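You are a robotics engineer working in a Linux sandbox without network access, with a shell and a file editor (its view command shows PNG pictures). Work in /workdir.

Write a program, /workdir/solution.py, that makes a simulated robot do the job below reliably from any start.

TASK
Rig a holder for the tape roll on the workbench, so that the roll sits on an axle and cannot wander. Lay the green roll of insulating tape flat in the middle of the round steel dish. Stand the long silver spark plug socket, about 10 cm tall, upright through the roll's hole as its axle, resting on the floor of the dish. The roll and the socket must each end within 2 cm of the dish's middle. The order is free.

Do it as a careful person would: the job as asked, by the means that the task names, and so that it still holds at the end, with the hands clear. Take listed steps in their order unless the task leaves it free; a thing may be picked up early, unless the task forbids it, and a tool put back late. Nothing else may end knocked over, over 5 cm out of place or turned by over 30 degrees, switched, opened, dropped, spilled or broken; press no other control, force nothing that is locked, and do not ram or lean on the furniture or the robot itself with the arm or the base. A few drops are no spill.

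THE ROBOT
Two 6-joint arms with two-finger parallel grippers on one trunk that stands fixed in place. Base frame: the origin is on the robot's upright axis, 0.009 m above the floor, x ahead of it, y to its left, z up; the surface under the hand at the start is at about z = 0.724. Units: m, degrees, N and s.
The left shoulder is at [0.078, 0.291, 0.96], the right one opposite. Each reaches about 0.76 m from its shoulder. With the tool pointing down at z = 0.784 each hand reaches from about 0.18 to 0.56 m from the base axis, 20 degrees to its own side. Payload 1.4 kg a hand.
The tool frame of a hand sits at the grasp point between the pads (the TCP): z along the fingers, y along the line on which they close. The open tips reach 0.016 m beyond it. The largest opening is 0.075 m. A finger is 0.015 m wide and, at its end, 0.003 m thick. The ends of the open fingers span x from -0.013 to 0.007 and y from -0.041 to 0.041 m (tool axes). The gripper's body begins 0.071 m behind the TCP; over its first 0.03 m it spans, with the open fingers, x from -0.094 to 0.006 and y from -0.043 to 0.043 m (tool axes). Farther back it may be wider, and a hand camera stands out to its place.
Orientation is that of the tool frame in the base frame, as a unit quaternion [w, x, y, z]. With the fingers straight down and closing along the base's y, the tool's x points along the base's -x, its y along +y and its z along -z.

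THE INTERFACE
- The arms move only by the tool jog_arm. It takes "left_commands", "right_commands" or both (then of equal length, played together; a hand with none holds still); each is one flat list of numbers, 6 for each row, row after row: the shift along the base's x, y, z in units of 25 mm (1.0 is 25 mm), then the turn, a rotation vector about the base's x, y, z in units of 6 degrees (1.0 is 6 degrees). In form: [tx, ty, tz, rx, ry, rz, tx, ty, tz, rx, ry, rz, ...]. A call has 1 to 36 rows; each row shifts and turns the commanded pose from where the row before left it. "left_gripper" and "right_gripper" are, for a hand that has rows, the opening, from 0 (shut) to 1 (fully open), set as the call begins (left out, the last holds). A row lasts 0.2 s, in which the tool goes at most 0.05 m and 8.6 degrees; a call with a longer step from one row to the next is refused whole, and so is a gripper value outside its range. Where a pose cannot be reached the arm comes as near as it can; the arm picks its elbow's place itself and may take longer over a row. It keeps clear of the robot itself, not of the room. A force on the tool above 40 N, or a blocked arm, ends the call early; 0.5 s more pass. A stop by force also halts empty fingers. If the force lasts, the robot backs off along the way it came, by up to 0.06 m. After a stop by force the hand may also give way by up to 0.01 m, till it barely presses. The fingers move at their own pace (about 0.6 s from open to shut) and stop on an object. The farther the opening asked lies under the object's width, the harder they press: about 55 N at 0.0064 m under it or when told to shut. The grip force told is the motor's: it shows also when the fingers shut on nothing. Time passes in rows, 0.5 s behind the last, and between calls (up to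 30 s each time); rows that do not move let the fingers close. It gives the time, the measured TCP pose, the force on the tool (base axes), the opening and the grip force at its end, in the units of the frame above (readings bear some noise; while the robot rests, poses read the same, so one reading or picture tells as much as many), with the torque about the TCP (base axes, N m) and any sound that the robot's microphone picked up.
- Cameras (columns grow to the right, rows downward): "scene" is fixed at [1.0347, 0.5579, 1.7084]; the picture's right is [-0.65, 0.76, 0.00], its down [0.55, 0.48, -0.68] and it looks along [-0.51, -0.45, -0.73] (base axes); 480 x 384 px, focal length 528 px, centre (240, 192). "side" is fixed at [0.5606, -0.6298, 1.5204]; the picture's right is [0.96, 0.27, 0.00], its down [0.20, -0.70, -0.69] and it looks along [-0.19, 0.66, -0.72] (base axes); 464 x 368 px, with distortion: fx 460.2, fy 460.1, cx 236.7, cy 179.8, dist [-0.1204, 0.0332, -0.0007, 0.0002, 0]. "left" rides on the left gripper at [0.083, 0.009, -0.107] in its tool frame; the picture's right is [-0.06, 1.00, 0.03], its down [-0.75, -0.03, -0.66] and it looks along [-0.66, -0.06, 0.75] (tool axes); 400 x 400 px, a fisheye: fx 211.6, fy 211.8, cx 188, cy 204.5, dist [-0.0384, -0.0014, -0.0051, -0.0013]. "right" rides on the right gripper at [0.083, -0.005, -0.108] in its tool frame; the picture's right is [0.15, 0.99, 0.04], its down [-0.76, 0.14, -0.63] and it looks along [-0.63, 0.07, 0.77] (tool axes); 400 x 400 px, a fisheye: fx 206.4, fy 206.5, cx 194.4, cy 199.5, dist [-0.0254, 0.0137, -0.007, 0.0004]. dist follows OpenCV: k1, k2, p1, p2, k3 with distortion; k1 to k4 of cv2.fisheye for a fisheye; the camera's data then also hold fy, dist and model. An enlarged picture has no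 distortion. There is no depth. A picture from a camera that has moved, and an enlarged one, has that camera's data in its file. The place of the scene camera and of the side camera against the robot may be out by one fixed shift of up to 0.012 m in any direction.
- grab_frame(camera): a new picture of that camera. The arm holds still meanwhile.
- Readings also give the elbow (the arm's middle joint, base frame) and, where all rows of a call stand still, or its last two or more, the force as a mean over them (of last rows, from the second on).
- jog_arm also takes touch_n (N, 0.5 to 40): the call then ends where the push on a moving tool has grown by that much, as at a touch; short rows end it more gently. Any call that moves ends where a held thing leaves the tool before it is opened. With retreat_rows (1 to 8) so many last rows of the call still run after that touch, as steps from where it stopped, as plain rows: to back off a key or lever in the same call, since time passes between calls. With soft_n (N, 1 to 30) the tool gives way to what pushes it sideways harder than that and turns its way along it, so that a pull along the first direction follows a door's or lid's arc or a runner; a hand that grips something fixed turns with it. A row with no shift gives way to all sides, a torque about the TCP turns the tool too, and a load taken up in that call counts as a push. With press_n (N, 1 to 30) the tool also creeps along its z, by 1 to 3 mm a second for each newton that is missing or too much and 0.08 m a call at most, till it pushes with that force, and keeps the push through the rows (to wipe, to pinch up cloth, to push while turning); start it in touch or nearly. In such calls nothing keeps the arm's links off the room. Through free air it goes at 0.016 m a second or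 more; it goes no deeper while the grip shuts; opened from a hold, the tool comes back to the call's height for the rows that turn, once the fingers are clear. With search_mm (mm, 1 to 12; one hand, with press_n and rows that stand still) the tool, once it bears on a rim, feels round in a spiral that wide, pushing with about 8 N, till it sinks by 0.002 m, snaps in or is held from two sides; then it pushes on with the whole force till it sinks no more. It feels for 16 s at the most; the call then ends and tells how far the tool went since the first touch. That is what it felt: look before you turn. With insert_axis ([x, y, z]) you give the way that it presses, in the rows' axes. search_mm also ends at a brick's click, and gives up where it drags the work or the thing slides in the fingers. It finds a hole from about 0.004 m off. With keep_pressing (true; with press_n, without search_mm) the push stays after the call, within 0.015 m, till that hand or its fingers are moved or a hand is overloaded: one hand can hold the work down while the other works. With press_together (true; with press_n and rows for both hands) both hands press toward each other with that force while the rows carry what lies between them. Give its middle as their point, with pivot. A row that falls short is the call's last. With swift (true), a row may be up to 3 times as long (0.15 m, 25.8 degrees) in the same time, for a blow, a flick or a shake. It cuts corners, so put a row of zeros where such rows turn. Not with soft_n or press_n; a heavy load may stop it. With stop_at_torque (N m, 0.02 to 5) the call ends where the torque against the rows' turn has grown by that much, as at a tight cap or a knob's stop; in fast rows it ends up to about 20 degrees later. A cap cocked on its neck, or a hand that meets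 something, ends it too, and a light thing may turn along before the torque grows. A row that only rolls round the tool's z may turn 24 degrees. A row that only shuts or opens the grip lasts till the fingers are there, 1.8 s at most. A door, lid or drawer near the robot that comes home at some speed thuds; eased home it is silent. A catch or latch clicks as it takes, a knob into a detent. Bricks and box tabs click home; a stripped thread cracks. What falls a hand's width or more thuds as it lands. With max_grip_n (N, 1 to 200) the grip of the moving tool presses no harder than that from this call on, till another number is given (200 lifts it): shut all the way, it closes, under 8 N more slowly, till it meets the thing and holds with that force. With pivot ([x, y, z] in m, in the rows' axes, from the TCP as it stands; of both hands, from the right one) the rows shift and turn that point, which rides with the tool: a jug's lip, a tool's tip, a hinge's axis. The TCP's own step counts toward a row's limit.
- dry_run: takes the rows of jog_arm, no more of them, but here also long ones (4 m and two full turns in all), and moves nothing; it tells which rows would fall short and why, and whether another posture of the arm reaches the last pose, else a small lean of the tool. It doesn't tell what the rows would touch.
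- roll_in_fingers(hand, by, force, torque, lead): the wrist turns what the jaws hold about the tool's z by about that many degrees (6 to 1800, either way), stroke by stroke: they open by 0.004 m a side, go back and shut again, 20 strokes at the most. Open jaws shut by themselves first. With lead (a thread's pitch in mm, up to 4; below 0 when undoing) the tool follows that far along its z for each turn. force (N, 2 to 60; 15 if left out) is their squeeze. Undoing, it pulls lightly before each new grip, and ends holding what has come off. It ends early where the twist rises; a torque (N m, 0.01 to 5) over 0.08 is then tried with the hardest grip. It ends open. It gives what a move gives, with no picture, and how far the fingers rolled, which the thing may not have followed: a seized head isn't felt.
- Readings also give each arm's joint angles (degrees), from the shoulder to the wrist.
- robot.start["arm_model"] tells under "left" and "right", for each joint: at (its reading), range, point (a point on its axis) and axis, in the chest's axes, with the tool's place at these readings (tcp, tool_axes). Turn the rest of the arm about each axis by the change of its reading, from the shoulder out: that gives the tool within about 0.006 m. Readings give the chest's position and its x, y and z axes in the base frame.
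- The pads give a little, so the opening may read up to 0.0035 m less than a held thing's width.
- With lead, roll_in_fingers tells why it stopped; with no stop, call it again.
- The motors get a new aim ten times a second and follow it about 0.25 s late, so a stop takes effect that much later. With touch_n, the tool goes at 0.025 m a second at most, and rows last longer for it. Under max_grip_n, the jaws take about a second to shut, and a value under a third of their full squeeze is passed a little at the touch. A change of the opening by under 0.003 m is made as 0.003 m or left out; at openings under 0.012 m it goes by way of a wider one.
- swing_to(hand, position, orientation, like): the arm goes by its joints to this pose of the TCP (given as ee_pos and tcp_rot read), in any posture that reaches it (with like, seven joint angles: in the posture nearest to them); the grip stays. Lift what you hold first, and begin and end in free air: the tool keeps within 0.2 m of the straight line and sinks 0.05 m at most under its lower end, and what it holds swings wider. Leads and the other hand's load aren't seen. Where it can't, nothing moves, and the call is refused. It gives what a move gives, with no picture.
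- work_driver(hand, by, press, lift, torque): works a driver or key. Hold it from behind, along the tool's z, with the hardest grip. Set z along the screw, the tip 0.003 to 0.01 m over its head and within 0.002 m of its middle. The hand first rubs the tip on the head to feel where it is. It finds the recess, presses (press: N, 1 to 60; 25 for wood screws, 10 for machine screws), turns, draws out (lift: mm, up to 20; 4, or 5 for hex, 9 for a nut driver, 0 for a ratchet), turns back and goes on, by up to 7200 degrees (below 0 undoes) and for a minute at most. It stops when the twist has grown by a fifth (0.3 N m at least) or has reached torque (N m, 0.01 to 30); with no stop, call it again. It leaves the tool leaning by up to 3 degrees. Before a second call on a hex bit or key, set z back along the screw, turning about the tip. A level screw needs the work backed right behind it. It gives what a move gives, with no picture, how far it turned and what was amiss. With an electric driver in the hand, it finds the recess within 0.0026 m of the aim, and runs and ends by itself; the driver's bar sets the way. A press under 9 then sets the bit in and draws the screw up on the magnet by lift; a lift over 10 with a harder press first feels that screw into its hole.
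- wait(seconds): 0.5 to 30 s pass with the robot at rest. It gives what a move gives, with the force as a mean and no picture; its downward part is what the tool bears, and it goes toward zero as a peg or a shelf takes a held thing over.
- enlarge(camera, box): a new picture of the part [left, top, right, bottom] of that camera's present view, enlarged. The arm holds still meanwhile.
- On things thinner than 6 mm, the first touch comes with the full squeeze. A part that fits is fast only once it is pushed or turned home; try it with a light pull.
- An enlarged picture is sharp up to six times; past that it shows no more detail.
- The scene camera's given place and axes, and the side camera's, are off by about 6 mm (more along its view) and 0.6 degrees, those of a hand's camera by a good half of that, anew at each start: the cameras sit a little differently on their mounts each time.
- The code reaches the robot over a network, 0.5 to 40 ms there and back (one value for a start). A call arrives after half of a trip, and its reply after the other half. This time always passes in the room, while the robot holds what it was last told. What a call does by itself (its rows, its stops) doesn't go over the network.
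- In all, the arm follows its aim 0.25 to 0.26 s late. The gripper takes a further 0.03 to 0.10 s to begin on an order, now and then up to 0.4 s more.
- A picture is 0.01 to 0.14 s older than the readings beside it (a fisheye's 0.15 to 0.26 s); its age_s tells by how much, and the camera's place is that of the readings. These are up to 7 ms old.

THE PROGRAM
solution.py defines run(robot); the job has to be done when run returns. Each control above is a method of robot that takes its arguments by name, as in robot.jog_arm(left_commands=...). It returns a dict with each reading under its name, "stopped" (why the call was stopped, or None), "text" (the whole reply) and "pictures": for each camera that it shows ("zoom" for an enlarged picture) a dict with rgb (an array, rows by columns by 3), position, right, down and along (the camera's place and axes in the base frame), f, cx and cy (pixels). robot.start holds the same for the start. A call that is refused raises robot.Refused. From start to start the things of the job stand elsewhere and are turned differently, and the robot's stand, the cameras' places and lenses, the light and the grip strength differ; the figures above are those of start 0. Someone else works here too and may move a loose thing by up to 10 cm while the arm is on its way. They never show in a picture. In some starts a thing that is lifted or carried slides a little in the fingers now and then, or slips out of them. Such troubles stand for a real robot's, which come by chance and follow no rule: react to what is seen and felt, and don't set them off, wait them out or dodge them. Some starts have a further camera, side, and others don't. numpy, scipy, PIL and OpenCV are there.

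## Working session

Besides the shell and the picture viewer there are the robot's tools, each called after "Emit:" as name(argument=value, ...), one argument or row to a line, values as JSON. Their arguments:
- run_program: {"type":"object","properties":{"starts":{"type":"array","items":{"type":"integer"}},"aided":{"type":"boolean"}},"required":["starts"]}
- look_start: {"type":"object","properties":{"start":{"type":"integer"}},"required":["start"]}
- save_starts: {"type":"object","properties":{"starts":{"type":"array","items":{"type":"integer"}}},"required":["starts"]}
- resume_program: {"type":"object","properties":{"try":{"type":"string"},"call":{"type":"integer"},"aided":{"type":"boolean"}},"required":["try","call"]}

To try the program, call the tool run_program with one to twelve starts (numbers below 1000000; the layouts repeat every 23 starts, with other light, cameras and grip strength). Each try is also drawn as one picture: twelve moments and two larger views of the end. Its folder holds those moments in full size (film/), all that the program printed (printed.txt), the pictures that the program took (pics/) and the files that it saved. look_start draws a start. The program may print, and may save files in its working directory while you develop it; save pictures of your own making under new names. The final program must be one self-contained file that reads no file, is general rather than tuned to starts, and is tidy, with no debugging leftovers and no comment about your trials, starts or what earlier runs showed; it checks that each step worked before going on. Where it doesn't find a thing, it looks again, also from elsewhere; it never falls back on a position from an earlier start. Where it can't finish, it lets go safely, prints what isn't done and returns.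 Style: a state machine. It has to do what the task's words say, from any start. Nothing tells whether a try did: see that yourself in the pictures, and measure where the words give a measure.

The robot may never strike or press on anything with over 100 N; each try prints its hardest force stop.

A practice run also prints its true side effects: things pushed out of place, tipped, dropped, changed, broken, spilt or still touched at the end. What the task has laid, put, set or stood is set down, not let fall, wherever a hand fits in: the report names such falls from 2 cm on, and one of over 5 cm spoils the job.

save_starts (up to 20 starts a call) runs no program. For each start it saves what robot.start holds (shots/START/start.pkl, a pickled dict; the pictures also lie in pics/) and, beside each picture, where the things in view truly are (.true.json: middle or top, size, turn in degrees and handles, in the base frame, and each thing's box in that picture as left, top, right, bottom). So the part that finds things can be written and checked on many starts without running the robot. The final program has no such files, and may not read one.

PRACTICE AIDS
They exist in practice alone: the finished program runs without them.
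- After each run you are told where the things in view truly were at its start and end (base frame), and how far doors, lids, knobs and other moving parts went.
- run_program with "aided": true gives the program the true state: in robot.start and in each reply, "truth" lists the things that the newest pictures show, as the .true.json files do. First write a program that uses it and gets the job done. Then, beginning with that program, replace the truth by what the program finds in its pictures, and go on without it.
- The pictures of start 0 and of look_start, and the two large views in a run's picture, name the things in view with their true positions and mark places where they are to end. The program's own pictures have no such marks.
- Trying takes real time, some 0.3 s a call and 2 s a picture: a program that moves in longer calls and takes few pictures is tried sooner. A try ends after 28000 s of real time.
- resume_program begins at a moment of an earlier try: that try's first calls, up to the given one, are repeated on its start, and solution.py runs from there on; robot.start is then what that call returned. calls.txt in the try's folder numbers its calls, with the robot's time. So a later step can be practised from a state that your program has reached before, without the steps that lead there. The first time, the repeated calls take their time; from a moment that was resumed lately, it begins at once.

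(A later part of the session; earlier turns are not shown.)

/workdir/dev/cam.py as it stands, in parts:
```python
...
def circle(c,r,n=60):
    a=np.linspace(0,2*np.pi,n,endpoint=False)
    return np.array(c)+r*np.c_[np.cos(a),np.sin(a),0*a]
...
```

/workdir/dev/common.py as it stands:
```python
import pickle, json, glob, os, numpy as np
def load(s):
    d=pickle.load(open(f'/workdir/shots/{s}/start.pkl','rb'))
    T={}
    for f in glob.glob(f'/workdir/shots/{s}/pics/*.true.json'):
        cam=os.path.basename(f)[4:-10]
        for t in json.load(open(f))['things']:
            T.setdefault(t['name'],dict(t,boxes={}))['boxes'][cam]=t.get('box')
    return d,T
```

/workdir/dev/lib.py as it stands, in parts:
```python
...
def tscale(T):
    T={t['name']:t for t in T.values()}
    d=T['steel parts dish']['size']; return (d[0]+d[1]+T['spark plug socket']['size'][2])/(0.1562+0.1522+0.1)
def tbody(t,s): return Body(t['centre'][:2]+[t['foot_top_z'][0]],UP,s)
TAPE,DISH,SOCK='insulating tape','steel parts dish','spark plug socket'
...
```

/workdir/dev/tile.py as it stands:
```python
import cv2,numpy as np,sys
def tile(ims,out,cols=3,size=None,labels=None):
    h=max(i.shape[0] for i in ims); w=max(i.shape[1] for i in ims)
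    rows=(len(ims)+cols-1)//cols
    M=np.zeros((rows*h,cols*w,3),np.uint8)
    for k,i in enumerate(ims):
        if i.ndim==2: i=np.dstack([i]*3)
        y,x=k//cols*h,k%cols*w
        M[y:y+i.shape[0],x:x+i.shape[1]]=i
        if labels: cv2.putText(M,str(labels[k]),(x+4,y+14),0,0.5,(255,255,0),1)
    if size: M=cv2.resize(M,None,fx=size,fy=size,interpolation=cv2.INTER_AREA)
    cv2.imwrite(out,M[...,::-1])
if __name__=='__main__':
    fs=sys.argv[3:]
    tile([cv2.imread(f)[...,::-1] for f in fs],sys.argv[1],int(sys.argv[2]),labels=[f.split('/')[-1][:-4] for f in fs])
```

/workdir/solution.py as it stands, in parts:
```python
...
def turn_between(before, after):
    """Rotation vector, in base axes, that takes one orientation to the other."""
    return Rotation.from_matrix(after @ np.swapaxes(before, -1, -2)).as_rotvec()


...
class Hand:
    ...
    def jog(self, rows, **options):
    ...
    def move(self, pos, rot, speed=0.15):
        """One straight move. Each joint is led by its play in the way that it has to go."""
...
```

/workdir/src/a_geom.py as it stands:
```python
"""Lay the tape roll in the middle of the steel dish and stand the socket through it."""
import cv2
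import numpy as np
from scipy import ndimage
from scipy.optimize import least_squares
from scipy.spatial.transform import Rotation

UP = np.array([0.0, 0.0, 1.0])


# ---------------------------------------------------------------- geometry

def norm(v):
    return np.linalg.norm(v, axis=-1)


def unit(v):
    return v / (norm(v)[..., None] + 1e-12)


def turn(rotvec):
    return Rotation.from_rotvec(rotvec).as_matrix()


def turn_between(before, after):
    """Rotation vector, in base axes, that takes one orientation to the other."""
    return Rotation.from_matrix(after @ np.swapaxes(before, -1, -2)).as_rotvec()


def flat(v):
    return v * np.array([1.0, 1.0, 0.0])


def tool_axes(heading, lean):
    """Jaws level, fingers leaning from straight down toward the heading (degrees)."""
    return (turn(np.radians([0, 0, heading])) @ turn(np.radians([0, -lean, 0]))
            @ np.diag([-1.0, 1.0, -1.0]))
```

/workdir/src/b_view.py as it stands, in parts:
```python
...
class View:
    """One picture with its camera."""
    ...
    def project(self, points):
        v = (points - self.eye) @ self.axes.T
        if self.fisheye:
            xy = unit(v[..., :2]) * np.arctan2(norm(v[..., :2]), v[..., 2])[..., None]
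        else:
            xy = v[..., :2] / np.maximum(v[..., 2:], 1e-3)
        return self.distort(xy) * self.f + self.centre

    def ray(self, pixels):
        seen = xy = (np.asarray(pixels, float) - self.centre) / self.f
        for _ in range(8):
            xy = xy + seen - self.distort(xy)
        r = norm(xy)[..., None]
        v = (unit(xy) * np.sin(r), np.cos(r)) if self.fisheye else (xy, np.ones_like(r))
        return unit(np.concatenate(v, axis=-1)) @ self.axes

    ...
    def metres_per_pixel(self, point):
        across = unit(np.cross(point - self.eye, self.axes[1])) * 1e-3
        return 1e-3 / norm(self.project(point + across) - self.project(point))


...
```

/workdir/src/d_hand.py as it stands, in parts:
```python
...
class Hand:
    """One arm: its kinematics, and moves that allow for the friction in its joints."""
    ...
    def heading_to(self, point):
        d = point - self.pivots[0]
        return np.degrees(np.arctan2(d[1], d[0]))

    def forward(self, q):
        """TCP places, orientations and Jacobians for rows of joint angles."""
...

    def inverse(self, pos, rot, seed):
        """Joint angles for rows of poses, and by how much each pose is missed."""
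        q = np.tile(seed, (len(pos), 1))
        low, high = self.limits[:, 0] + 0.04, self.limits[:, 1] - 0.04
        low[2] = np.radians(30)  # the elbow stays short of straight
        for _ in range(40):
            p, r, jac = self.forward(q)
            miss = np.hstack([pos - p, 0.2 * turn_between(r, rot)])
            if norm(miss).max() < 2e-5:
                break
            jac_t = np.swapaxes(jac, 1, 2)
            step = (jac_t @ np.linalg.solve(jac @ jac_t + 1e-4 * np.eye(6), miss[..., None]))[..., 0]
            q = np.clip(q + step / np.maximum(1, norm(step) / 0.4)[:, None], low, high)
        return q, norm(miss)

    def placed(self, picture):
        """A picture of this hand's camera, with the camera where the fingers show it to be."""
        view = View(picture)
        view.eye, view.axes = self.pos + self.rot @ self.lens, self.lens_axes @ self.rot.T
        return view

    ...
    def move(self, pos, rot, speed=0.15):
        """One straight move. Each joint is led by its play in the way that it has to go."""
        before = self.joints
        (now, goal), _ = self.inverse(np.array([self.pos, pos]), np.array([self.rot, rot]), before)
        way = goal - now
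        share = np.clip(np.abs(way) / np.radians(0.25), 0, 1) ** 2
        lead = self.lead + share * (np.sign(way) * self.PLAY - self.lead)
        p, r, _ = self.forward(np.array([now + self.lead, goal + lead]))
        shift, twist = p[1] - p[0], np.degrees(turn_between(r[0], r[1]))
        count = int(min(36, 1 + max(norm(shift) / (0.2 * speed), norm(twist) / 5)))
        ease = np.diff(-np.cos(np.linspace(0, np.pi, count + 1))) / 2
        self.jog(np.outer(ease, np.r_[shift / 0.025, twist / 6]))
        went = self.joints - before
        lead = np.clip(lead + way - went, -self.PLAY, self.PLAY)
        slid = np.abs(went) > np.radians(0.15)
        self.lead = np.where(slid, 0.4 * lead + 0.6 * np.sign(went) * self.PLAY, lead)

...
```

```bash
cd /workdir && python - <<'E'
p='src/a_geom.py'; s=open(p).read()
s=s.replace("from scipy.optimize import least_squares\n","")
s=s.replace('''def flat(v):''','''def angle_about(axis, a, b):
    """The turn about the axis that takes direction a to direction b."""
    a, b = np.cross(axis, a), np.cross(axis, b)
    return np.arctan2(np.sum(np.cross(a, b) * axis, axis=-1), np.sum(a * b, axis=-1))


def turned(axis, angles, vectors):
    return Rotation.from_rotvec(axis * angles[:, None]).apply(vectors)


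def flat(v):''')
s=s.replace('''    return (turn(np.radians([0, 0, heading])) @ turn(np.radians([0, -lean, 0]))
            @ np.diag([-1.0, 1.0, -1.0]))''','''    angles = np.stack(np.broadcast_arrays(heading, 180.0 - lean), axis=-1)
    return Rotation.from_euler("ZY", angles, degrees=True).as_matrix()''')
open(p,'w').write(s)
p='src/d_hand.py'; s=open(p).read()
a=s.index('    def inverse'); b=s.index('    def placed')
s=s[:a]+'''    def inverse(self, pos, rot):
        """Joint angles for rows of poses, and the reach (m) that each leaves to spare."""
        yaw, pitch, _, _, swing, roll = self.hinges
        base, shoulder, elbow, wrist, _, flange = self.pivots
        knuckle = flange + roll * ((self.pivots[4] - flange) @ roll)
        change = rot @ self.skew.T @ self.r_model.T
        reach = pos + change @ (knuckle - self.p_model) - base
        heading = angle_about(yaw, knuckle - base, reach)
        roll_now, swing_then, reach = (turned(yaw, -heading, v) for v in (change @ roll, change @ swing, reach))
        swing_now = unit(np.cross(pitch, roll_now)) * np.sign(swing @ np.cross(pitch, roll))
        dip = angle_about(pitch, swing, swing_now)
        span = base + reach + turned(pitch, dip, wrist - knuckle) - shoulder
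        upper, fore = elbow - shoulder, wrist - elbow
        cosine = (norm(span) ** 2 - upper @ upper - fore @ fore) / (2 * norm(upper) * norm(fore))
        bend = np.arccos(np.clip(cosine, -1, 1)) - angle_about(pitch, upper, fore)
        lift = angle_about(pitch, upper + turned(pitch, bend, fore), span)
        q = self.q_model + np.stack([heading, lift, bend, dip - lift - bend,
                                     angle_about(swing_now, turned(pitch, dip, roll), roll_now),
                                     angle_about(roll_now, swing_now, swing_then)], axis=1)
        q = (q + np.pi) % (2 * np.pi) - np.pi
        room = np.minimum(q - self.limits[:, 0], self.limits[:, 1] - q).min(axis=1)
        return q, np.minimum(norm(upper) + norm(fore) - 0.008 - norm(span), 0.2 * (room - 0.03))

'''+s[b:]
s=s.replace("np.array([self.rot, rot]), before)","np.array([self.rot, rot]))")
open(p,'w').write(s)
E
cat > dev/k2.py <<'E'
import sys; sys.path.insert(0,'/workdir/dev')
from lib import *
class R: pass
print(tool_axes(20,30), turn(np.radians([0, 0, 20])) @ turn(np.radians([0, -30, 0]))@ np.diag([-1.0, 1.0, -1.0]))
rng=np.random.default_rng(0)
for s in sorted([int(x) for x in os.listdir('/workdir/shots')],key=lambda s:(s%23,s)):
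    d,T=load(s); r=R(); r.start=d; H=[Hand(r,x) for x in('left','right')]
    if s in(0,12):
        for h in H:
            q=h.q_model+rng.uniform(-.6,.6,(200,6)); p,rot,_=h.forward(q); q2,sp=h.inverse(p,rot); print('ik err',np.degrees(abs(q2-q).max(0)))
    sc=tscale(T); out=[]
    for n,z in((TAPE,.016),(DISH,.03),(SOCK,.08)):
        b=tbody(T[n],sc); 
        for h in H:
            L=np.arange(0,80.); q,sp=h.inverse(np.tile(b.foot+z*UP,(80,1)),tool_axes(h.heading_to(b.foot),L))
            ok=L[sp>0]; out.append(f"{norm(flat(b.foot-h.pivots[0])):.2f}:"+(f"{ok[0]:2.0f}-{ok[-1]:2.0f}" if len(ok) else '     '))
    print(f"{s%23:2d} {s:6d} {sc:.2f} T",*out[:2],'D',*out[2:4],'S',*out[4:])
E
OMP_NUM_THREADS=1 python dev/k2.py
```

```text
[[-0.8138 -0.342   0.4698]
 [-0.2962  0.9397  0.171 ]
 [-0.5     0.     -0.866 ]] [[-0.8138 -0.342   0.4698]
 [-0.2962  0.9397  0.171 ]
 [-0.5     0.     -0.866 ]]
ik err [0.0134 0.0015 0.0028 0.0049 0.0127 0.013 ]
ik err [1.3448 0.1053 0.1129 0.3652 0.7257 1.1873]
 0      0 0.93 T 0.58:23-79 0.46: 0-72 D 0.60:29-79 0.67:46-79 S 0.43: 0-75 0.40: 0-72
 0     23 0.93 T 0.58:23-79 0.46: 0-72 D 0.60:29-79 0.67:46-79 S 0.43: 0-75 0.40: 0-72
 1      1 0.90 T 0.67:47-79 0.49: 2-75 D 0.69:54-79 0.75:      S 0.58:23-79 0.60:30-79
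 1     24 0.90 T 0.67:47-79 0.49: 2-75 D 0.69:54-79 0.75:      S 0.57:23-79 0.60:30-79
 2      2 0.93 T 0.47: 0-74 0.41: 0-68 D 0.61:30-79 0.86:      S 0.42: 0-76 0.66:45-79
 2     25 0.93 T 0.47: 0-74 0.41: 0-68 D 0.61:30-79 0.86:      S 0.42: 0-76 0.66:45-79
 2 413013 0.93 T 0.47: 0-74 0.41: 0-68 D 0.61:30-79 0.86:      S 0.42: 0-76 0.66:45-79
 3      3 0.99 T 0.63:37-79 0.54:14-79 D 0.57:22-79 0.73:66-79 S 0.49: 7-79 0.54:18-79
 3     26 0.99 T 0.63:37-79 0.54:14-79 D 0.57:22-79 0.73:66-79 S 0.49: 7-79 0.54:18-79
 3  50005 0.99 T 0.63:37-79 0.54:14-79 D 0.57:22-79 0.73:66-79 S 0.49: 7-79 0.54:18-79
 3 716016 0.99 T 0.63:37-79 0.54:14-79 D 0.57:22-79 0.73:66-79 S 0.49: 7-79 0.54:18-79
 4      4 1.02 T 0.65:43-79 0.50: 7-79 D 0.41: 0-77 0.63:37-79 S 0.57:26-79 0.53:17-79
 4     27 1.02 T 0.65:43-79 0.50: 7-79 D 0.41: 0-77 0.63:36-79 S 0.57:26-79 0.53:17-79
 5      5 1.00 T 0.46: 0-77 0.40: 0-72 D 0.56:20-79 0.63:37-79 S 0.44: 0-79 0.52:13-79
 5     28 1.00 T 0.46: 0-77 0.40: 0-72 D 0.56:20-79 0.63:37-79 S 0.44: 0-79 0.52:13-79
 6      6 1.02 T 0.53:14-79 0.47: 0-79 D 0.68:50-79 0.67:47-79 S 0.45: 0-79 0.50:11-79
 6     29 1.02 T 0.53:14-79 0.47: 0-79 D 0.68:50-79 0.67:47-79 S 0.45: 0-79 0.50:11-79
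 6   5020 1.02 T 0.53:14-79 0.47: 0-79 D 0.68:50-79 0.67:47-79 S 0.45: 0-79 0.50:11-79
 6 100010 1.02 T 0.53:14-79 0.47: 0-79 D 0.68:50-79 0.67:47-79 S 0.45: 0-79 0.50:11-79
 7      7 1.00 T 1.11:      0.58:25-79 D 0.87:      0.58:24-79 S 0.92:      0.39: 0-79
 7     30 1.00 T 1.11:      0.58:25-79 D 0.87:      0.58:24-79 S 0.92:      0.39: 0-79
 7  40004 1.00 T 1.11:      0.58:25-79 D 0.87:      0.58:24-79 S 0.92:      0.39: 0-79
 8      8 1.01 T 0.45: 0-77 0.71:58-79 D 0.49: 4-79 0.89:      S 0.35: 0-78 0.75:79-79
 8     31 1.01 T 0.45: 0-77 0.71:58-79 D 0.49: 4-79 0.89:      S 0.35: 0-78 0.75:79-79
 9      9 0.99 T 0.53:13-79 0.38: 0-69 D 0.67:46-79 0.73:65-79 S 0.49: 6-79 0.54:19-79
 9     32 0.99 T 0.53:13-79 0.38: 0-69 D 0.67:46-79 0.73:65-79 S 0.49: 6-79 0.54:19-79
 9 211011 0.99 T 0.53:13-79 0.38: 0-69 D 0.67:46-79 0.73:66-79 S 0.49: 6-79 0.54:19-79
10     10 1.02 T 0.73:67-79 0.69:53-79 D 0.52:13-79 0.68:50-79 S 0.40: 0-79 0.54:20-79
10     33 1.02 T 0.73:67-79 0.69:53-79 D 0.52:13-79 0.68:50-79 S 0.40: 0-79 0.54:20-79
10  90009 1.02 T 0.73:67-79 0.69:53-79 D 0.53:13-79 0.68:50-79 S 0.40: 0-79 0.54:20-79
10 514014 1.02 T 0.73:67-79 0.69:53-79 D 0.53:13-79 0.68:50-79 S 0.40: 0-79 0.54:20-79
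11     11 0.91 T 0.25: 0-46 0.54:14-79 D 0.52:10-79 0.95:      S 0.20: 0-35 0.68:48-79
11     34 0.91 T 0.25: 0-46 0.54:14-79 D 0.52:10-79 0.95:      S 0.20: 0-35 0.68:48-79
11  30003 0.91 T 0.25: 0-46 0.54:14-79 D 0.52:10-79 0.95:      S 0.20: 0-35 0.68:48-79
11 817017 0.91 T 0.25: 0-46 0.54:13-79 D 0.52:10-79 0.95:      S 0.20: 0-35 0.68:48-79
ik err [0.0049 0.0067 0.0118 0.014  0.0049 0.0061]
ik err [0.0007 0.0006 0.0009 0.0017 0.0006 0.0013]
12     12 1.04 T 0.54:18-79 0.60:31-79 D 0.46: 0-79 0.90:      S 0.48: 7-79 0.74:74-79
12     35 1.04 T 0.54:18-79 0.60:31-79 D 0.47: 0-79 0.90:      S 0.48: 7-79 0.74:74-79
12   1001 1.04 T 0.54:18-79 0.60:31-79 D 0.47: 0-79 0.90:      S 0.48: 7-79 0.74:74-79
13     13 0.89 T 0.48: 0-73 0.58:24-79 D 0.65:40-79 0.76:      S 0.56:20-79 0.60:30-79
13     36 0.89 T 0.48: 0-73 0.58:24-79 D 0.65:40-79 0.76:      S 0.56:20-79 0.60:30-79
14     14 0.89 T 0.69:52-79 0.47: 0-73 D 0.51: 7-78 0.68:49-79 S 0.54:16-79 0.53:11-79
14     37 0.89 T 0.69:52-79 0.47: 0-73 D 0.51: 7-78 0.68:49-79 S 0.54:16-79 0.53:11-79
14  80008 0.89 T 0.69:52-79 0.47: 0-73 D 0.51: 7-78 0.68:49-79 S 0.54:16-79 0.53:11-79
14 999019 0.89 T 0.69:52-79 0.47: 0-73 D 0.51: 7-78 0.68:49-79 S 0.54:16-79 0.53:11-79
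15     15 0.89 T 0.40: 0-64 0.63:35-79 D 0.54:14-79 1.00:      S 0.30: 0-60 0.71:58-79
15     38 0.89 T 0.40: 0-64 0.63:35-79 D 0.54:14-79 1.00:      S 0.30: 0-60 0.71:58-79
15  20002 0.89 T 0.40: 0-64 0.63:35-79 D 0.54:14-79 1.00:      S 0.30: 0-60 0.71:58-79
16     16 0.93 T 0.69:53-79 0.45: 0-73 D 0.47: 0-76 0.67:47-79 S 0.42: 0-76 0.46: 0-79
16     39 0.93 T 0.69:53-79 0.45: 0-73 D 0.47: 0-76 0.67:47-79 S 0.42: 0-76 0.46: 0-79
17     17 0.90 T 0.72:67-79 0.46: 0-72 D 0.70:56-79 0.77:      S 0.58:24-79 0.61:31-79
17 312012 0.90 T 0.72:67-79 0.46: 0-72 D 0.70:56-79 0.77:      S 0.58:24-79 0.61:31-79
18     18 0.92 T 0.72:64-79 0.63:35-79 D 0.65:40-79 0.79:      S 0.49: 4-79 0.52:12-79
18  70007 0.92 T 0.72:64-79 0.63:35-79 D 0.65:40-79 0.79:      S 0.49: 3-79 0.52:12-79
18 615015 0.92 T 0.72:64-79 0.63:35-79 D 0.65:40-79 0.79:      S 0.49: 4-79 0.52:12-79
19     19 0.99 T 0.89:      0.68:49-79 D 0.56:21-79 0.69:54-79 S 0.67:50-79 0.49: 7-79
19 918018 0.99 T 0.89:      0.68:49-79 D 0.56:21-79 0.69:54-79 S 0.67:50-79 0.49: 7-79
20     20 0.94 T 0.44: 0-72 0.41: 0-69 D 0.69:52-79 0.68:48-79 S 0.47: 1-79 0.57:24-79
21     21 0.99 T 0.24: 0-44 0.57:22-79 D 0.54:16-79 0.99:      S 0.23: 0-52 0.65:45-79
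22     22 0.93 T 0.58:23-79 0.38: 0-63 D 0.59:25-79 0.71:59-79 S 0.56:21-79 0.54:16-79
22  60006 0.93 T 0.58:23-79 0.38: 0-63 D 0.59:25-79 0.71:59-79 S 0.56:21-79 0.54:16-79
```

```bash
cd /workdir && cat > dev/exp5.py <<'E'
import pickle
def run(robot):
    F=open('log.txt','w'); log=[]
    np.set_printoptions(precision=2,suppress=True,linewidth=200)
    h=Hand(robot,'left'); o=Hand(robot,'right'); o.move(np.array([.27,-.47,1.08]),tool_axes(-20,20))
    C=[h.pos,h.rot]
    def go(p,R,n,tag='',still=0):
        q0=h.joints
        h.jog(np.vstack([np.tile(np.r_[(p-C[0])/.025,np.degrees(turn_between(C[1],R))/6]/n,(n,1)),np.zeros((still,6))])); C[:]=p,R
        q=h.inverse(p[None],R[None])[0][0]
        print(tag,n,'went',np.degrees(h.joints-q0).round(1),'lead',np.degrees(q-h.joints).round(1),'err',((h.pos-p)*1000).round(0),file=F)
        log.append((tag,n,p,R,h.pos,h.rot,h.joints,q))
    P=np.array([.56,.3,.97]); R=tool_axes(0,30)
    go(P,R,10,'start')
    for n in(4,16):
        for k in range(2):
            go(P-.1*UP,R,n,'down'); go(P,R,n,'up')
        go(P,R,3,'still')
    go(P-.1*UP,R,4,'down'); h.reading=robot.wait(seconds=3); go(P-.1*UP,R,1,'waited'); go(P,R,4,'up')
    for k in range(1,9): go(P-.006*k*UP,R,1,'stepdown')
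    for k in range(7,-1,-1): go(P-.006*k*UP,R,1,'stepup')
    go(P+[0,.1,0],R,4,'side'); go(P,R,4,'back'); go(P-[.1,0,0],R,4,'in'); go(P,R,4,'out')
    pickle.dump(log,open('log.pkl','wb')); F.close()
E
cat src/[a-d]_*.py dev/exp5.py > solution.py
```

```text
(no output)
```

Emit:
run_program(
  starts=[12],
  aided=true,
)

```text
start 12: the program ran to its end; ended at 52 s after 36 calls; force stops 0; side effects: none; picture: runs/010_start12/film.png
truly, at the start (base frame, m): insulating tape middle [0.544, 0.054, 0.828], turned 16.0 degrees; steel parts dish middle [0.485, 0.489, 0.841], turned -85.0 degrees; spark plug socket middle [0.536, 0.271, 0.87], turned 122.0 degrees; ratchet middle [0.592, -0.172, 0.836], turned -132.0 degrees; new spark plug middle [0.689, -0.423, 0.831], turned -1.0 degrees; spark plug carton middle [0.689, -0.414, 0.828], turned -91.0 degrees; wire brush middle [0.604, -0.52, 0.838], turned -91.0 degrees; extension bar middle [0.754, -0.242, 0.828], turned -77.0 degrees; socket middle [0.716, -0.12, 0.833], turned -50.0 degrees; new air filter middle [0.699, -0.549, 0.846], turned -101.0 degrees; plastic tub middle [0.802, 0.276, 0.864], turned -131.0 degrees; funnel middle [0.808, -0.425, 0.888], turned -136.0 degrees
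truly, at the end (base frame, m): insulating tape middle [0.544, 0.054, 0.828], turned 16.0 degrees; steel parts dish middle [0.485, 0.489, 0.841], turned -85.0 degrees; spark plug socket middle [0.536, 0.271, 0.87], turned 122.0 degrees; plastic tub middle [0.802, 0.276, 0.864], turned -131.0 degrees; wire brush middle [0.604, -0.52, 0.838], turned -91.0 degrees
```

```bash
cd /workdir && cat runs/010_start12/log.txt
```

```text
start 10 went [  0.    7.1 -27.5 -10.3  -0.3   0. ] lead [ 0.3  0.2  0.2 -0.5  0.   0.4] err [-1.  3.  2.]
down 4 went [  0.1   1.6  17.7 -22.8  -0.2   0.5] lead [ 0.2  1.2  1.3  0.9  0.2 -0.1] err [12.  1. 20.]
up 4 went [  0.   -0.1 -16.8  21.6   0.    0. ] lead [ 0.2 -1.3 -0.7  0.7  0.2 -0.1] err [  0.   1. -14.]
down 4 went [  0.   -0.5  17.5 -21.9  -0.3   0.3] lead [ 0.2  1.8  0.6  1.2  0.5 -0.4] err [11. -0. 21.]
up 4 went [  0.    0.2 -17.6  22.2   0.   -0.1] lead [ 0.2 -1.  -0.6  0.4  0.5 -0.3] err [ -1.   0. -11.]
still 3 went [ 0.   0.  -0.2  0.1  0.   0. ] lead [ 0.2 -1.  -0.4  0.3  0.5 -0.3] err [ -0.  -0. -10.]
down 16 went [  0.1   0.1  17.3 -21.8  -0.1   0.3] lead [ 0.1  1.5  1.1  0.7  0.6 -0.6] err [10. -1. 20.]
up 16 went [ -0.1  -0.3 -17.3  21.8   0.2  -0.3] lead [ 0.2 -0.8 -0.4  0.3  0.4 -0.3] err [-0. -0. -8.]
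down 16 went [  0.1   0.5  17.3 -22.   -0.2   0.3] lead [ 0.1  1.3  1.1  0.9  0.6 -0.6] err [11. -2. 19.]
up 16 went [  0.   -0.3 -17.   21.6   0.2  -0.3] lead [ 0.1 -1.  -0.7  0.7  0.4 -0.3] err [  0.  -1. -11.]
still 3 went [0. 0. 0. 0. 0. 0.] lead [ 0.1 -1.  -0.7  0.7  0.4 -0.3] err [  0.  -1. -11.]
down 4 went [  0.1   0.2  17.  -21.6  -0.2   0.3] lead [ 0.   1.4  1.1  0.9  0.6 -0.6] err [11. -2. 19.]
waited 1 went [0. 0. 0. 0. 0. 0.] lead [ 0.1  1.2  1.   1.2  0.6 -0.5] err [11. -2. 17.]
up 4 went [  0.1   0.1 -17.6  22.3   0.2  -0.1] lead [ 0.  -1.5 -0.2  0.3  0.4 -0.4] err [  1.  -1. -14.]
stepdown 1 went [-0.1 -0.4  0.3 -0.6  0.   0. ] lead [ 0.1 -1.2  1.1 -0.5  0.4 -0.4] err [ 2. -1. -5.]
stepdown 1 went [ 0.1 -0.2  1.5 -1.2  0.   0. ] lead [ 0.  -1.1  1.  -0.7  0.4 -0.4] err [ 1. -1. -4.]
stepdown 1 went [-0.1  0.   1.5 -1.5  0.  -0.1] lead [ 0.1 -1.1  0.9 -0.6  0.4 -0.3] err [ 1. -1. -5.]
stepdown 1 went [ 0.  -0.1  1.6 -1.4  0.   0. ] lead [ 0.1 -1.   0.7 -0.6  0.4 -0.3] err [ 0. -0. -5.]
stepdown 1 went [ 0.   0.   1.2 -1.4  0.   0. ] lead [ 0.1 -1.   0.8 -0.5  0.4 -0.3] err [ 1. -1. -4.]
stepdown 1 went [ 0.  -0.1  1.4 -1.1  0.   0. ] lead [ 0.1 -0.8  0.6 -0.7  0.4 -0.3] err [-0. -1. -4.]
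stepdown 1 went [ 0.   0.   1.3 -1.5  0.   0. ] lead [ 0.1 -0.7  0.5 -0.5  0.4 -0.3] err [-0. -1. -3.]
stepdown 1 went [ 0.   0.   1.3 -1.4  0.   0. ] lead [ 0.1 -0.5  0.4 -0.4  0.4 -0.3] err [-0. -0. -2.]
stepup 1 went [ 0.1  0.  -0.4  0.6  0.1  0. ] lead [ 0.  -0.7 -0.4  0.3  0.3 -0.3] err [-1. -1. -7.]
stepup 1 went [-0.1  0.  -1.5  1.4 -0.1  0. ] lead [ 0.1 -0.8 -0.1  0.2  0.4 -0.3] err [-0. -1. -7.]
stepup 1 went [ 0.   0.  -1.1  1.2  0.   0. ] lead [ 0.1 -0.9 -0.2  0.3  0.4 -0.3] err [-1. -0. -8.]
stepup 1 went [ 0.   0.1 -1.2  1.4  0.   0. ] lead [ 0.1 -1.  -0.3  0.2  0.4 -0.3] err [-1. -0. -9.]
stepup 1 went [ 0.   0.  -1.4  1.3  0.   0. ] lead [ 0.1 -1.  -0.3  0.3  0.4 -0.3] err [ -0.  -1. -10.]
stepup 1 went [ 0.  -0.1 -1.4  1.2  0.   0. ] lead [ 0.1 -0.9 -0.3  0.5  0.4 -0.3] err [ 0. -0. -9.]
stepup 1 went [ 0.1  0.  -1.1  1.3  0.1  0. ] lead [ 0.  -0.8 -0.6  0.6  0.3 -0.3] err [ -1.  -1. -10.]
stepup 1 went [-0.1  0.1 -1.8  1.5 -0.1  0. ] lead [ 0.1 -0.8 -0.4  0.5  0.4 -0.3] err [ 0. -1. -8.]
side 4 went [-12.1   1.9  -5.9   3.2  -5.5 -10.7] lead [-0.2  0.6  0.1 -0.  -0.3 -0.4] err [ 0. -1.  6.]
back 4 went [12.  -1.8  5.1 -2.4  5.5 10. ] lead [ 0.2 -0.9  0.4 -0.3  0.4  0.4] err [ 0.  0. -5.]
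in 4 went [  0.1 -23.8  32.6  -9.1   0.1   0.2] lead [ 0.1 -0.7  0.5 -0.4  0.3  0.2] err [ 1. -1. -2.]
out 4 went [  0.   22.2 -31.7   8.6  -0.1  -0.1] lead [ 0.1  0.7 -0.5  0.2  0.4  0.3] err [-1. -0.  3.]
```

```bash
cd /workdir && grep -v "^tape_\|^dish_" runs/009_start0/log.txt | cut -c1-130 | head -24; grep -c . runs/009_start2/log.txt; grep -n -A3 "sock_grip" runs/009_start2/log.txt | cut -c1-130;  grep -B22 -A3 "ins_down" runs/009_start2/log.txt | cut -c1-190
```

```text
   mv [ 0.262 -0.461  1.017] [0.1 0.  0. ] [-0.1  0.   0. ] [-0.2, -0.7, -0.1] 0.0751
   mv [ 0.27  -0.47   0.984] [-0.7 -0.4  1.1] [-0.2  0.3 -0. ] [5.0, -3.6, 3.2] 0.0751
left 33
   mv [0.299 0.151 0.99 ] [0.1 0.1 0. ] [ 0.1 -0.   0.1] [-0.5, -0.4, 0.4] 0.0751
   mv [ 0.474 -0.107  0.884] [ 1.8 -0.8  1.7] [-0.2 -0.4  0.3] [-8.0, 7.3, -1.9] 0.0751
   tape fit 0.7500738155671014 [-3.8575  4.0092] [ -8.8112 -13.9933  16.0069]
   mv [ 0.465 -0.121  0.8  ] [-1.6  1.1 -5. ] [ 0.3  0.5 -0.4] [4.8, -3.7, 0.4] 0.0751
   tape fit 0.8663697716591393 [ 0.2658 -0.5524] [ -9.3803 -16.8406  16.3766]
   mv [ 0.465 -0.124  0.785] [-0.4 -0.3  3. ] [-0.3  0.3  0. ] [-3.8, 6.4, 1.3] 0.0751
   mv [ 0.465 -0.124  0.78 ] [ 0.8 -1.5  2.2] [-0.4 -0.1 -0.1] [1.6, -1.1, 0.9] 0.0751
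   mv [ 0.465 -0.124  0.774] [-0.5  0.6 -1.6] [0. 0. 0.] [-0.3, -1.0, 1.7] 0.0751
   mv [ 0.465 -0.124  0.765] [-1.8  1.8 -2.7] [0.5 0.4 0.1] [-2.3, 2.7, 1.9] 0.0751
   mv [ 0.465 -0.124  0.754] [ 0.6 -1.3  1. ] [-0.1 -0.4 -0.2] [-4.4, 6.1, 3.5] 0.0751
   mv [ 0.465 -0.124  0.748] [ 2.9 -2.4  7.7] [-0.9 -0.6  0.2] [-0.7, 1.1, 2.9] 0.0751
   mv [ 0.465 -0.124  0.748] [ 1.8 -2.9  5.9] [-0.6 -0.5  0. ] [-6.0, 6.3, 5.3] 0.0751
   mv [ 0.465 -0.124  0.748] [ 2.3 -2.2  5.1] [-0.5 -0.3  0.1] [-6.3, 7.7, 8.3] 0.0751
   mv [ 0.465 -0.124  0.748] [ 1.8 -3.   4.9] [-0.5 -0.3  0. ] [-1.2, 0.6, 8.6] 0.0749
   height [ 0.0017 -0.003   0.013 ]
   mv [ 0.466 -0.127  0.755] [ 0.   0.  -1.7] [-0.2 -0.  -0.1] [-4.2, 3.8, 6.1] 0.0751
   tape fit 0.7707117254305158 [0.0412 0.1709] [ -9.7722 -18.0064  13.5403]
   mv [ 0.466 -0.127  0.874] [-10.6  13.9 -29. ] [3.3 2.2 0.2] [1.4, -0.9, -3.3] 0.0583
   mv [0.619 0.069 0.874] [-0.9  1.   2.1] [ 0.3  0.  -0.3] [-7.9, 2.4, -0.4] 0.0583
   mv [0.623 0.06  0.824] [ 0.   0.1 -0.4] [-0.2 -0.2  0.4] [-12.8, 4.9, -0.1] 0.0583
   mv [0.623 0.06  0.814] [-0.3 -0.8  0.4] [ 0.2 -0.1 -0.1] [-8.2, 3.9, 0.9] 0.0583
83
59:sock_grip [0.4732 0.2133 0.8064] 0.0238 {'tape': ([0.669, 0.317, 0.757], 0), 'dish': ([0.665, 0.316, 0.754], 0), 'sock': ([0.47
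60-   mv [0.473 0.213 0.887] [-8.4  1.  -8.4] [ 0.4  1.9 -0.1] [-0.2, 0.5, -4.8] 0.0238
61-   mv [0.669 0.317 0.887] [ -7.   -1.2 -16.3] [-0.3  2.9  0. ] [-10.4, -1.0, -2.8] 0.0238
62-ins_high [0.6621 0.3155 0.8711] 0.0238 {'tape': ([0.669, 0.317, 0.757], 0), 'dish': ([0.665, 0.316, 0.754], 0), 'sock': ([0.672
sock_grip [0.4732 0.2133 0.8064] 0.0238 {'tape': ([0.669, 0.317, 0.757], 0), 'dish': ([0.665, 0.316, 0.754], 0), 'sock': ([0.474, 0.21, 0.781], 1)}
   mv [0.473 0.213 0.887] [-8.4  1.  -8.4] [ 0.4  1.9 -0.1] [-0.2, 0.5, -4.8] 0.0238
   mv [0.669 0.317 0.887] [ -7.   -1.2 -16.3] [-0.3  2.9  0. ] [-10.4, -1.0, -2.8] 0.0238
ins_high [0.6621 0.3155 0.8711] 0.0238 {'tape': ([0.669, 0.317, 0.757], 0), 'dish': ([0.665, 0.316, 0.754], 0), 'sock': ([0.672, 0.318, 0.836], 4)}
   mv [0.659 0.314 0.879] [11.9  1.4 12.2] [ 0.2 -2.8  0.1] [12.5, 1.1, -1.4] 0.0238
   mv [0.659 0.314 0.879] [-2.6 -0.2 -2.8] [0.2 0.3 0.1] [4.1, 0.1, -2.5] 0.0238
   mv [0.659 0.314 0.879] [-1.5  0.3  2.1] [0.1 0.2 0.2] [-13.8, -0.7, -2.9] 0.0238
   mv [0.659 0.314 0.879] [ 5.6 -1.5  7.3] [-0.2 -1.4 -0.2] [4.8, -0.2, -1.2] 0.0238
   mv [0.659 0.314 0.879] [-1.8  0.6 -5.7] [-0.   0.7  0.3] [12.2, 0.7, -1.1] 0.0238
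   mv [0.659 0.314 0.879] [-0.6  0.1  0.5] [-0.2  0.2 -0.2] [4.0, 0.2, -3.5] 0.0238
ins_low [0.6585 0.3145 0.8794] 0.0238 {'tape': ([0.669, 0.317, 0.757], 0), 'dish': ([0.665, 0.316, 0.754], 0), 'sock': ([0.664, 0.317, 0.847], 1)}
   mv [0.664 0.314 0.857] [ 3.2 -0.1  7.3] [-0.  -1.4  0. ] [0.1, 0.2, -0.1] 0.0238
   mv [0.664 0.314 0.857] [-1.2 -0.4 -5.7] [-0.   0.4  0. ] [-6.5, -1.1, -2.3] 0.0238
   mv [0.664 0.314 0.857] [ 0.  -0.6  2.6] [ 0.1  0.2 -0.1] [3.3, 0.1, -2.2] 0.0238
ins_low [0.6634 0.3144 0.8597] 0.0238 {'tape': ([0.669, 0.317, 0.757], 0), 'dish': ([0.665, 0.316, 0.754], 0), 'sock': ([0.669, 0.317, 0.828], 1)}
   mv [0.663 0.314 0.852] [-0.5  0.5 -4.7] [-0.   0.1  0. ] [11.9, 0.0, -1.2] 0.0238
   mv [0.663 0.314 0.839] [1.8 0.1 4.7] [ 0.1 -0.5 -0. ] [2.5, 0.3, 0.7] 0.0238
   mv [0.663 0.314 0.836] [-2.2  0.3 -6. ] [ 0.1  0.6 -0.1] [3.2, 0.2, -0.1] 0.0238
   mv [0.663 0.314 0.822] [-0.3  0.1  3.8] [ 0.1 -0.1  0.1] [2.3, 0.3, 0.0] 0.0238
   mv [0.663 0.314 0.818] [3.4 0.7 6.6] [ 0.1 -1.   0.1] [5.8, -0.3, -0.3] 0.0238
   mv [0.663 0.314 0.816] [4.4 0.5 7.3] [ 0.1 -1.3  0.1] [4.4, 0.1, 2.8] 0.0238
   mv [0.663 0.314 0.815] [3.9 0.1 7.1] [ 0.1 -1.4 -0. ] [-9.0, 0.1, 4.1] 0.0238
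ins_down [0.6674 0.3147 0.8228] 0.0238 {'tape': ([0.669, 0.317, 0.757], 0), 'dish': ([0.666, 0.316, 0.754], 0), 'sock': ([0.672, 0.318, 0.794], 1)}
   mv [0.666 0.314 0.934] [-57.5  -3.9 -84.7] [-0.7 15.8 -0.2] [5.0, 0.8, 1.2] 0.0499
end [0.6082 0.311  0.8493] 0.0499 {'tape': ([0.669, 0.317, 0.757], 0), 'dish': ([0.666, 0.316, 0.754], 0), 'sock': ([0.673, 0.317, 0.794], 0)}
```

```bash
cd /workdir && cat > dev/sh.py <<'E'
import sys; sys.path.insert(0,'/workdir/dev')
from lib import *
ims=[]
for s in (11,21,2):
    d,T=load(s)
    for c in('scene','side'):
        v=View(d['pictures'][c]); im=np.clip(v.rgb*1.5,0,255).astype(np.uint8).copy()
        for z,col in((0.893,(255,0,255)),):
            P=np.array([[.12,.4,z],[.12,-.4,z],[-.12,-.4,z],[-.12,.4,z],[.12,.4,z]])
            pts=np.vstack([np.linspace(a,b,30) for a,b in zip(P,P[1:])])
            for u in v.project(pts): cv2.circle(im,(int(u[0]),int(u[1])),0,col,-1)
        ims.append(im)
tile(ims,'/workdir/dev/t.png',3)
E
python dev/sh.py; python - <<'E'
import sys; sys.path.insert(0,'/workdir/dev')
from lib import *
d,T=load(0); print([k for k in d]); print(d.get('text','')[:300])
for s in range(23):
    d,T=load(s); z=T[DISH]['foot_top_z'][0]
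    print(s,round(z,3),*[np.round(T[n]['centre'][:2],2) for n in(TAPE,DISH,SOCK)],'L',np.round(d['left_ee_pos'],2),'R',np.round(d['right_ee_pos'],2))
E
```

```text
['stopped', 'text', 'clock', 'left_ee_pos', 'left_tcp_rot', 'left_contact_force', 'left_ft_torque', 'left_opening', 'left_finger_force', 'left_joint angles', 'left_elbow', 'right_ee_pos', 'right_tcp_rot', 'right_contact_force', 'right_ft_torque', 'right_opening', 'right_finger_force', 'right_joint angles', 'right_elbow', 'chest position', 'chest axes', 'pictures', 'arm_model']
clock: 0.0
left_ee_pos: [0.2989, 0.1513, 0.99]
left_tcp_rot: [0.005, 0.001, 1.0, -0.001]
left_contact_force: [0.2, 0.0, 0.0]
left_ft_torque: [0.01, -0.02, -0.01]
left_opening: 0.0751
left_finger_force: 0.2
left_joint angles: [27.9, 9.9, 0.0, 91.4, 78.2, 90.2, 27.8]
left_elbow: [0.1182, 0.269, 1.22]

0 0.724 [ 0.47 -0.11] [0.62 0.07] [ 0.34 -0.02] L [0.3  0.15 0.99] R [ 0.26 -0.46  1.02]
1 0.709 [ 0.53 -0.18] [0.71 0.07] [0.57 0.03] L [0.31 0.11 0.95] R [ 0.26 -0.47  1.01]
2 0.734 [ 0.38 -0.04] [0.66 0.32] [0.48 0.22] L [0.31 0.32 1.01] R [ 0.31 -0.38  0.95]
3 0.778 [ 0.56 -0.1 ] [0.61 0.17] [0.48 0.04] L [0.28 0.18 1.01] R [ 0.28 -0.44  1.  ]
4 0.803 [ 0.54 -0.15] [0.46 0.18] [ 0.52 -0.04] L [0.23 0.15 1.03] R [ 0.4  -0.3   0.88]
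5 0.78 [ 0.37 -0.04] [0.57 0.07] [0.43 0.06] L [0.3  0.14 1.01] R [ 0.26 -0.09  1.01]
6 0.802 [ 0.46 -0.05] [ 0.66 -0.01] [0.43 0.04] L [0.4  0.3  0.88] R [ 0.39 -0.3   0.88]
7 0.784 [ 0.43 -0.75] [ 0.63 -0.35] [ 0.34 -0.58] L [0.31 0.3  1.01] R [ 0.16 -0.54  1.01]
8 0.792 [0.5  0.25] [0.52 0.47] [0.4  0.37] L [0.27 0.29 1.02] R [ 0.4  -0.3   0.88]
9 0.778 [ 0.39 -0.12] [0.69 0.07] [0.48 0.05] L [0.29 0.16 1.01] R [ 0.3  -0.13  1.01]
10 0.797 [ 0.7  -0.05] [0.56 0.15] [0.41 0.11] L [0.29 0.16 1.03] R [ 0.4  -0.3   0.88]
11 0.71 [0.28 0.19] [0.53 0.53] [0.25 0.35] L [0.31 0.35 0.99] R [0.27 0.01 0.93]
12 0.818 [0.54 0.05] [0.48 0.49] [0.54 0.27] L [0.39 0.3  0.89] R [ 0.4  -0.3   0.88]
13 0.699 [0.49 0.09] [0.68 0.13] [0.56 0.04] L [0.31 0.24 0.98] R [ 0.31 -0.11  0.94]
14 0.705 [ 0.52 -0.21] [0.55 0.17] [ 0.5  -0.02] L [0.36 0.17 0.95] R [ 0.27 -0.45  0.97]
15 0.698 [0.44 0.2 ] [0.52 0.59] [0.36 0.34] L [0.26 0.3  0.98] R [0.27 0.03 0.91]
16 0.743 [ 0.5  -0.23] [0.52 0.2 ] [0.38 0.03] L [0.3  0.16 1.02] R [ 0.28 -0.45  0.98]
17 0.718 [ 0.52 -0.26] [0.73 0.09] [0.57 0.03] L [0.26 0.08 1.  ] R [ 0.26 -0.47  1.  ]
18 0.731 [ 0.66 -0.1 ] [0.7  0.17] [0.47 0.03] L [0.35 0.18 0.95] R [ 0.35 -0.49  0.95]
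19 0.787 [ 0.74 -0.28] [0.6  0.14] [ 0.53 -0.18] L [0.25 0.11 1.02] R [ 0.25 -0.48  1.02]
20 0.746 [ 0.36 -0.02] [ 0.67 -0.01] [0.48 0.08] L [0.31 0.11 0.97] R [ 0.32 -0.1   0.97]
21 0.778 [0.29 0.22] [0.52 0.58] [0.29 0.31] L [0.31 0.32 1.01] R [ 0.4  -0.3   0.88]
22 0.723 [ 0.41 -0.16] [0.62 0.13] [ 0.52 -0.02] L [0.36 0.16 0.94] R [ 0.31 -0.13  0.97]
```

View /workdir/dev/t.png

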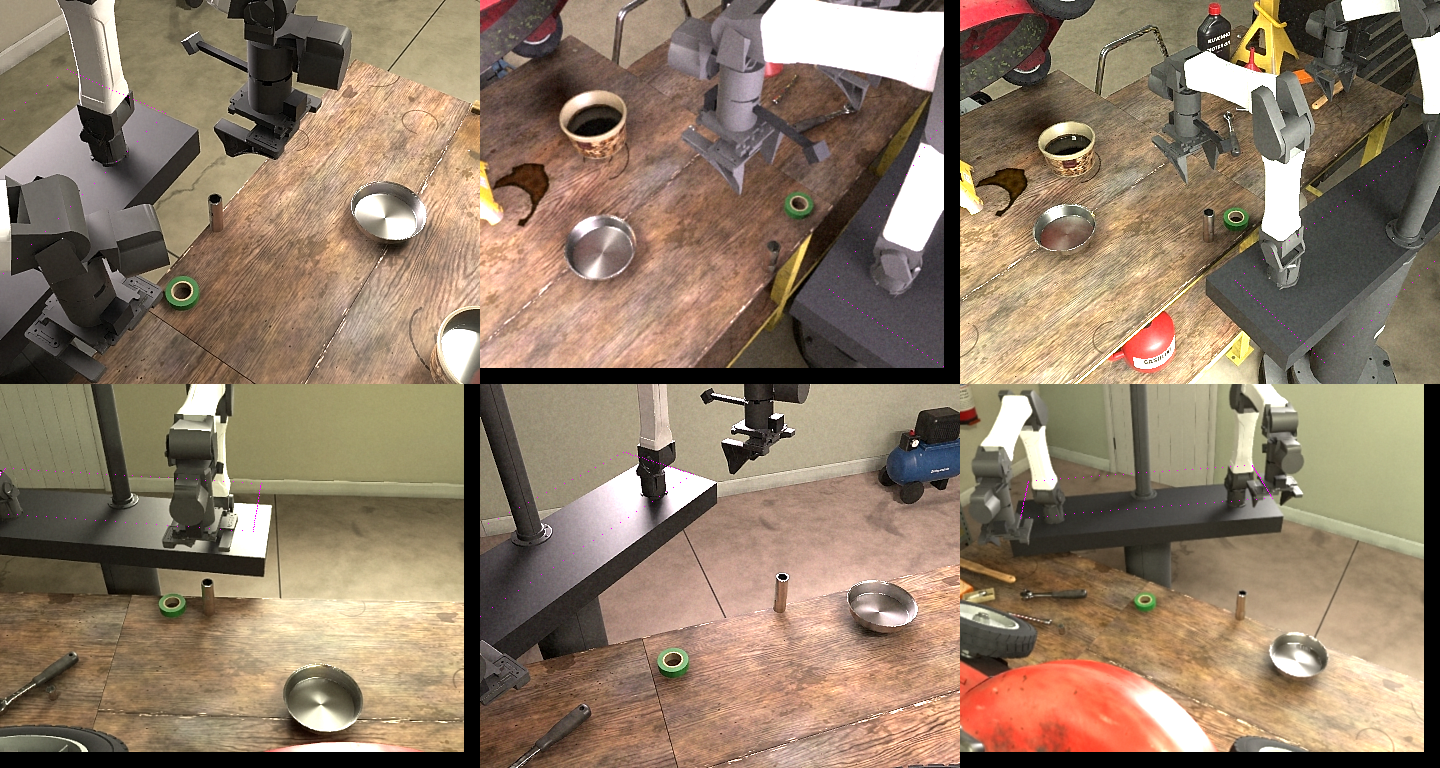

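```bash
cd /workdir && python - <<'E'
import sys; sys.path.insert(0,'/workdir/dev')
from lib import *
def tri(s,a,b):
    d,T=load(s); A=np.zeros((3,3)); y=np.zeros(3)
    for c,p in(('scene',a),('side',b)):
        v=View(d['pictures'][c]); r=v.ray(p); M=np.eye(3)-np.outer(r,r); A+=M; y+=M@v.eye
    return np.linalg.solve(A,y)
print(tri(2,(237,99),(323,132)),tri(21,(246,281),(265,173)),tri(2,(236,119),(321,147)))
for s in (7,10,19,18,17):
    d,T=load(s); print(s,[(n,np.round(t['centre'][:2],2).tolist(),round(t['foot_top_z'][1]-T[DISH]['foot_top_z'][0],2)) for n,t in T.items() if norm(np.array(t['centre'][:2])-T[TAPE]['centre'][:2])<.33])
for s in range(23):
    d,T=load(s)
    for n,t in T.items():
        if n not in(TAPE,DISH,SOCK) and min(norm(np.array(t['centre'][:2])-[.06,y]) for y in(.3,-.3))<.62 and t['foot_top_z'][1]-T[DISH]['foot_top_z'][0]>.05: print(s,n,t['centre'],round(t['foot_top_z'][1]-T[DISH]['foot_top_z'][0],2))
E
```

```text
[0.1843 0.4183 0.8709] [0.1755 0.434  0.8605] [0.1777 0.4227 0.8076]
7 [('insulating tape', [0.43, -0.75], 0.02), ('spark plug socket', [0.34, -0.58], 0.1)]
10 [('insulating tape', [0.7, -0.05], 0.02), ('steel parts dish', [0.56, 0.15], 0.04), ('socket', [0.73, -0.27], 0.03)]
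19 [('insulating tape', [0.74, -0.28], 0.02), ('spark plug socket', [0.53, -0.18], 0.1)]
18 [('insulating tape', [0.66, -0.1], 0.02), ('steel parts dish', [0.7, 0.17], 0.04), ('spark plug socket', [0.47, 0.03], 0.09)]
17 [('insulating tape', [0.52, -0.26], 0.02), ('spark plug socket', [0.57, 0.03], 0.09), ('ratchet', [0.35, -0.38], 0.03), ('extension bar', [0.38, -0.5], 0.02), ('socket', [0.44, -0.41], 0.03)]
0 funnel [0.308, -0.717, 0.786] 0.12
0 lid [0.403, -0.803, 0.931] 0.22Traceback (most recent call last):
  File "<stdin>", line 14, in <module>
KeyError: 'foot_top_z'
```

```bash
cd /workdir && python - <<'E'
import sys; sys.path.insert(0,'/workdir/dev')
from lib import *
for s in range(23):
    d,T=load(s); o=[]
    for n,t in T.items():
        top=t.get('foot_top_z',[0,t['centre'][2]])[1]-T[DISH]['foot_top_z'][0]
        if n not in(TAPE,DISH,SOCK) and min(norm(np.array(t['centre'][:2])-[.06,y]) for y in(.3,-.3))<.62 and top>.055: o.append(f"{n[:9]}({t['centre'][0]:.2f},{t['centre'][1]:.2f},{top:.2f})")
    print(s,*o)
d,T=load(11); ims=[]
S=np.array([(0,.04,.008,.009),(-.01,.042,-.015,.016),(-.015,.04,-.045,.022),(-.05,.04,-.055,.022),(-.015,.035,-.085,.025),(-.07,.035,-.085,.025),(-.044,0,-.12,.04),(-.044,0,-.17,.04),(-.044,0,-.22,.05),(.03,0,-.125,.015),(.06,0,-.12,.015),(.092,0,-.118,.018)])
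S=np.vstack([S,S*[1,-1,1,1]])
for s,c,side in((11,'side','left'),(11,'scene','left'),(2,'scene','left'),(21,'side','left')):
    d,T=load(s); v=View(d['pictures'][c]); k=3; im=cv2.resize(np.clip(v.rgb*1.7,0,255).astype(np.uint8),None,fx=k,fy=k,interpolation=cv2.INTER_CUBIC)
    R=Rotation.from_quat(np.roll(d[side+'_tcp_rot'],-1)).as_matrix(); P=d[side+'_ee_pos']+S[:,:3]@R.T
    for p,r in zip(P,S[:,3]): cv2.circle(im,tuple((v.project(p)*k).astype(int).tolist()),int(k*r/v.metres_per_pixel(p)),(255,0,255),1)
    u=(v.project(P.mean(0))*k).astype(int); im=np.pad(im,((300,300),(300,300),(0,0))); ims.append(im[u[1]:u[1]+600,u[0]:u[0]+600])
tile(ims,'/workdir/dev/t.png',2,size=.8)
E
```

```text
0 funnel(0.31,-0.72,0.12) lid(0.40,-0.80,0.22) spare jac(0.22,-0.82,0.17) spare jac(0.23,-0.86,0.19) motor oil(0.40,-0.80,0.21) spare jac(0.23,-0.86,0.24)
1 spare jac(0.30,-0.81,0.16) funnel(0.38,-0.70,0.11) spare jac(0.31,-0.85,0.19) spare jac(0.31,-0.85,0.23)
2 funnel(0.43,-0.53,0.12) spare jac(0.32,-0.70,0.17) lid(0.50,-0.64,0.22) motor oil(0.50,-0.64,0.22) spare jac(0.34,-0.74,0.20) spare jac(0.34,-0.74,0.24)
3 funnel(0.35,-0.65,0.13) lid(0.46,-0.73,0.23) motor oil(0.46,-0.73,0.23) spare jac(0.23,-0.84,0.21) spare jac(0.24,-0.84,0.25)
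4
5
6
7
8
9
10
11 funnel(0.60,-0.15,0.11)
12
13
14 funnel(0.42,-0.61,0.11) lid(0.49,-0.69,0.21) spare jac(0.29,-0.77,0.16) motor oil(0.49,-0.69,0.21) spare jac(0.31,-0.81,0.19) spare jac(0.31,-0.81,0.23)
15
16
17 funnel(0.37,-0.64,0.12) lid(0.41,-0.76,0.21) spare jac(0.28,-0.81,0.16) motor oil(0.41,-0.76,0.21) spare jac(0.29,-0.84,0.19) spare jac(0.29,-0.84,0.23)
18 funnel(0.32,-0.63,0.12) lid(0.49,-0.72,0.22) spare jac(0.25,-0.75,0.17) motor oil(0.49,-0.72,0.21) spare jac(0.26,-0.78,0.19) spare jac(0.26,-0.78,0.24)
19
20
21
22
```

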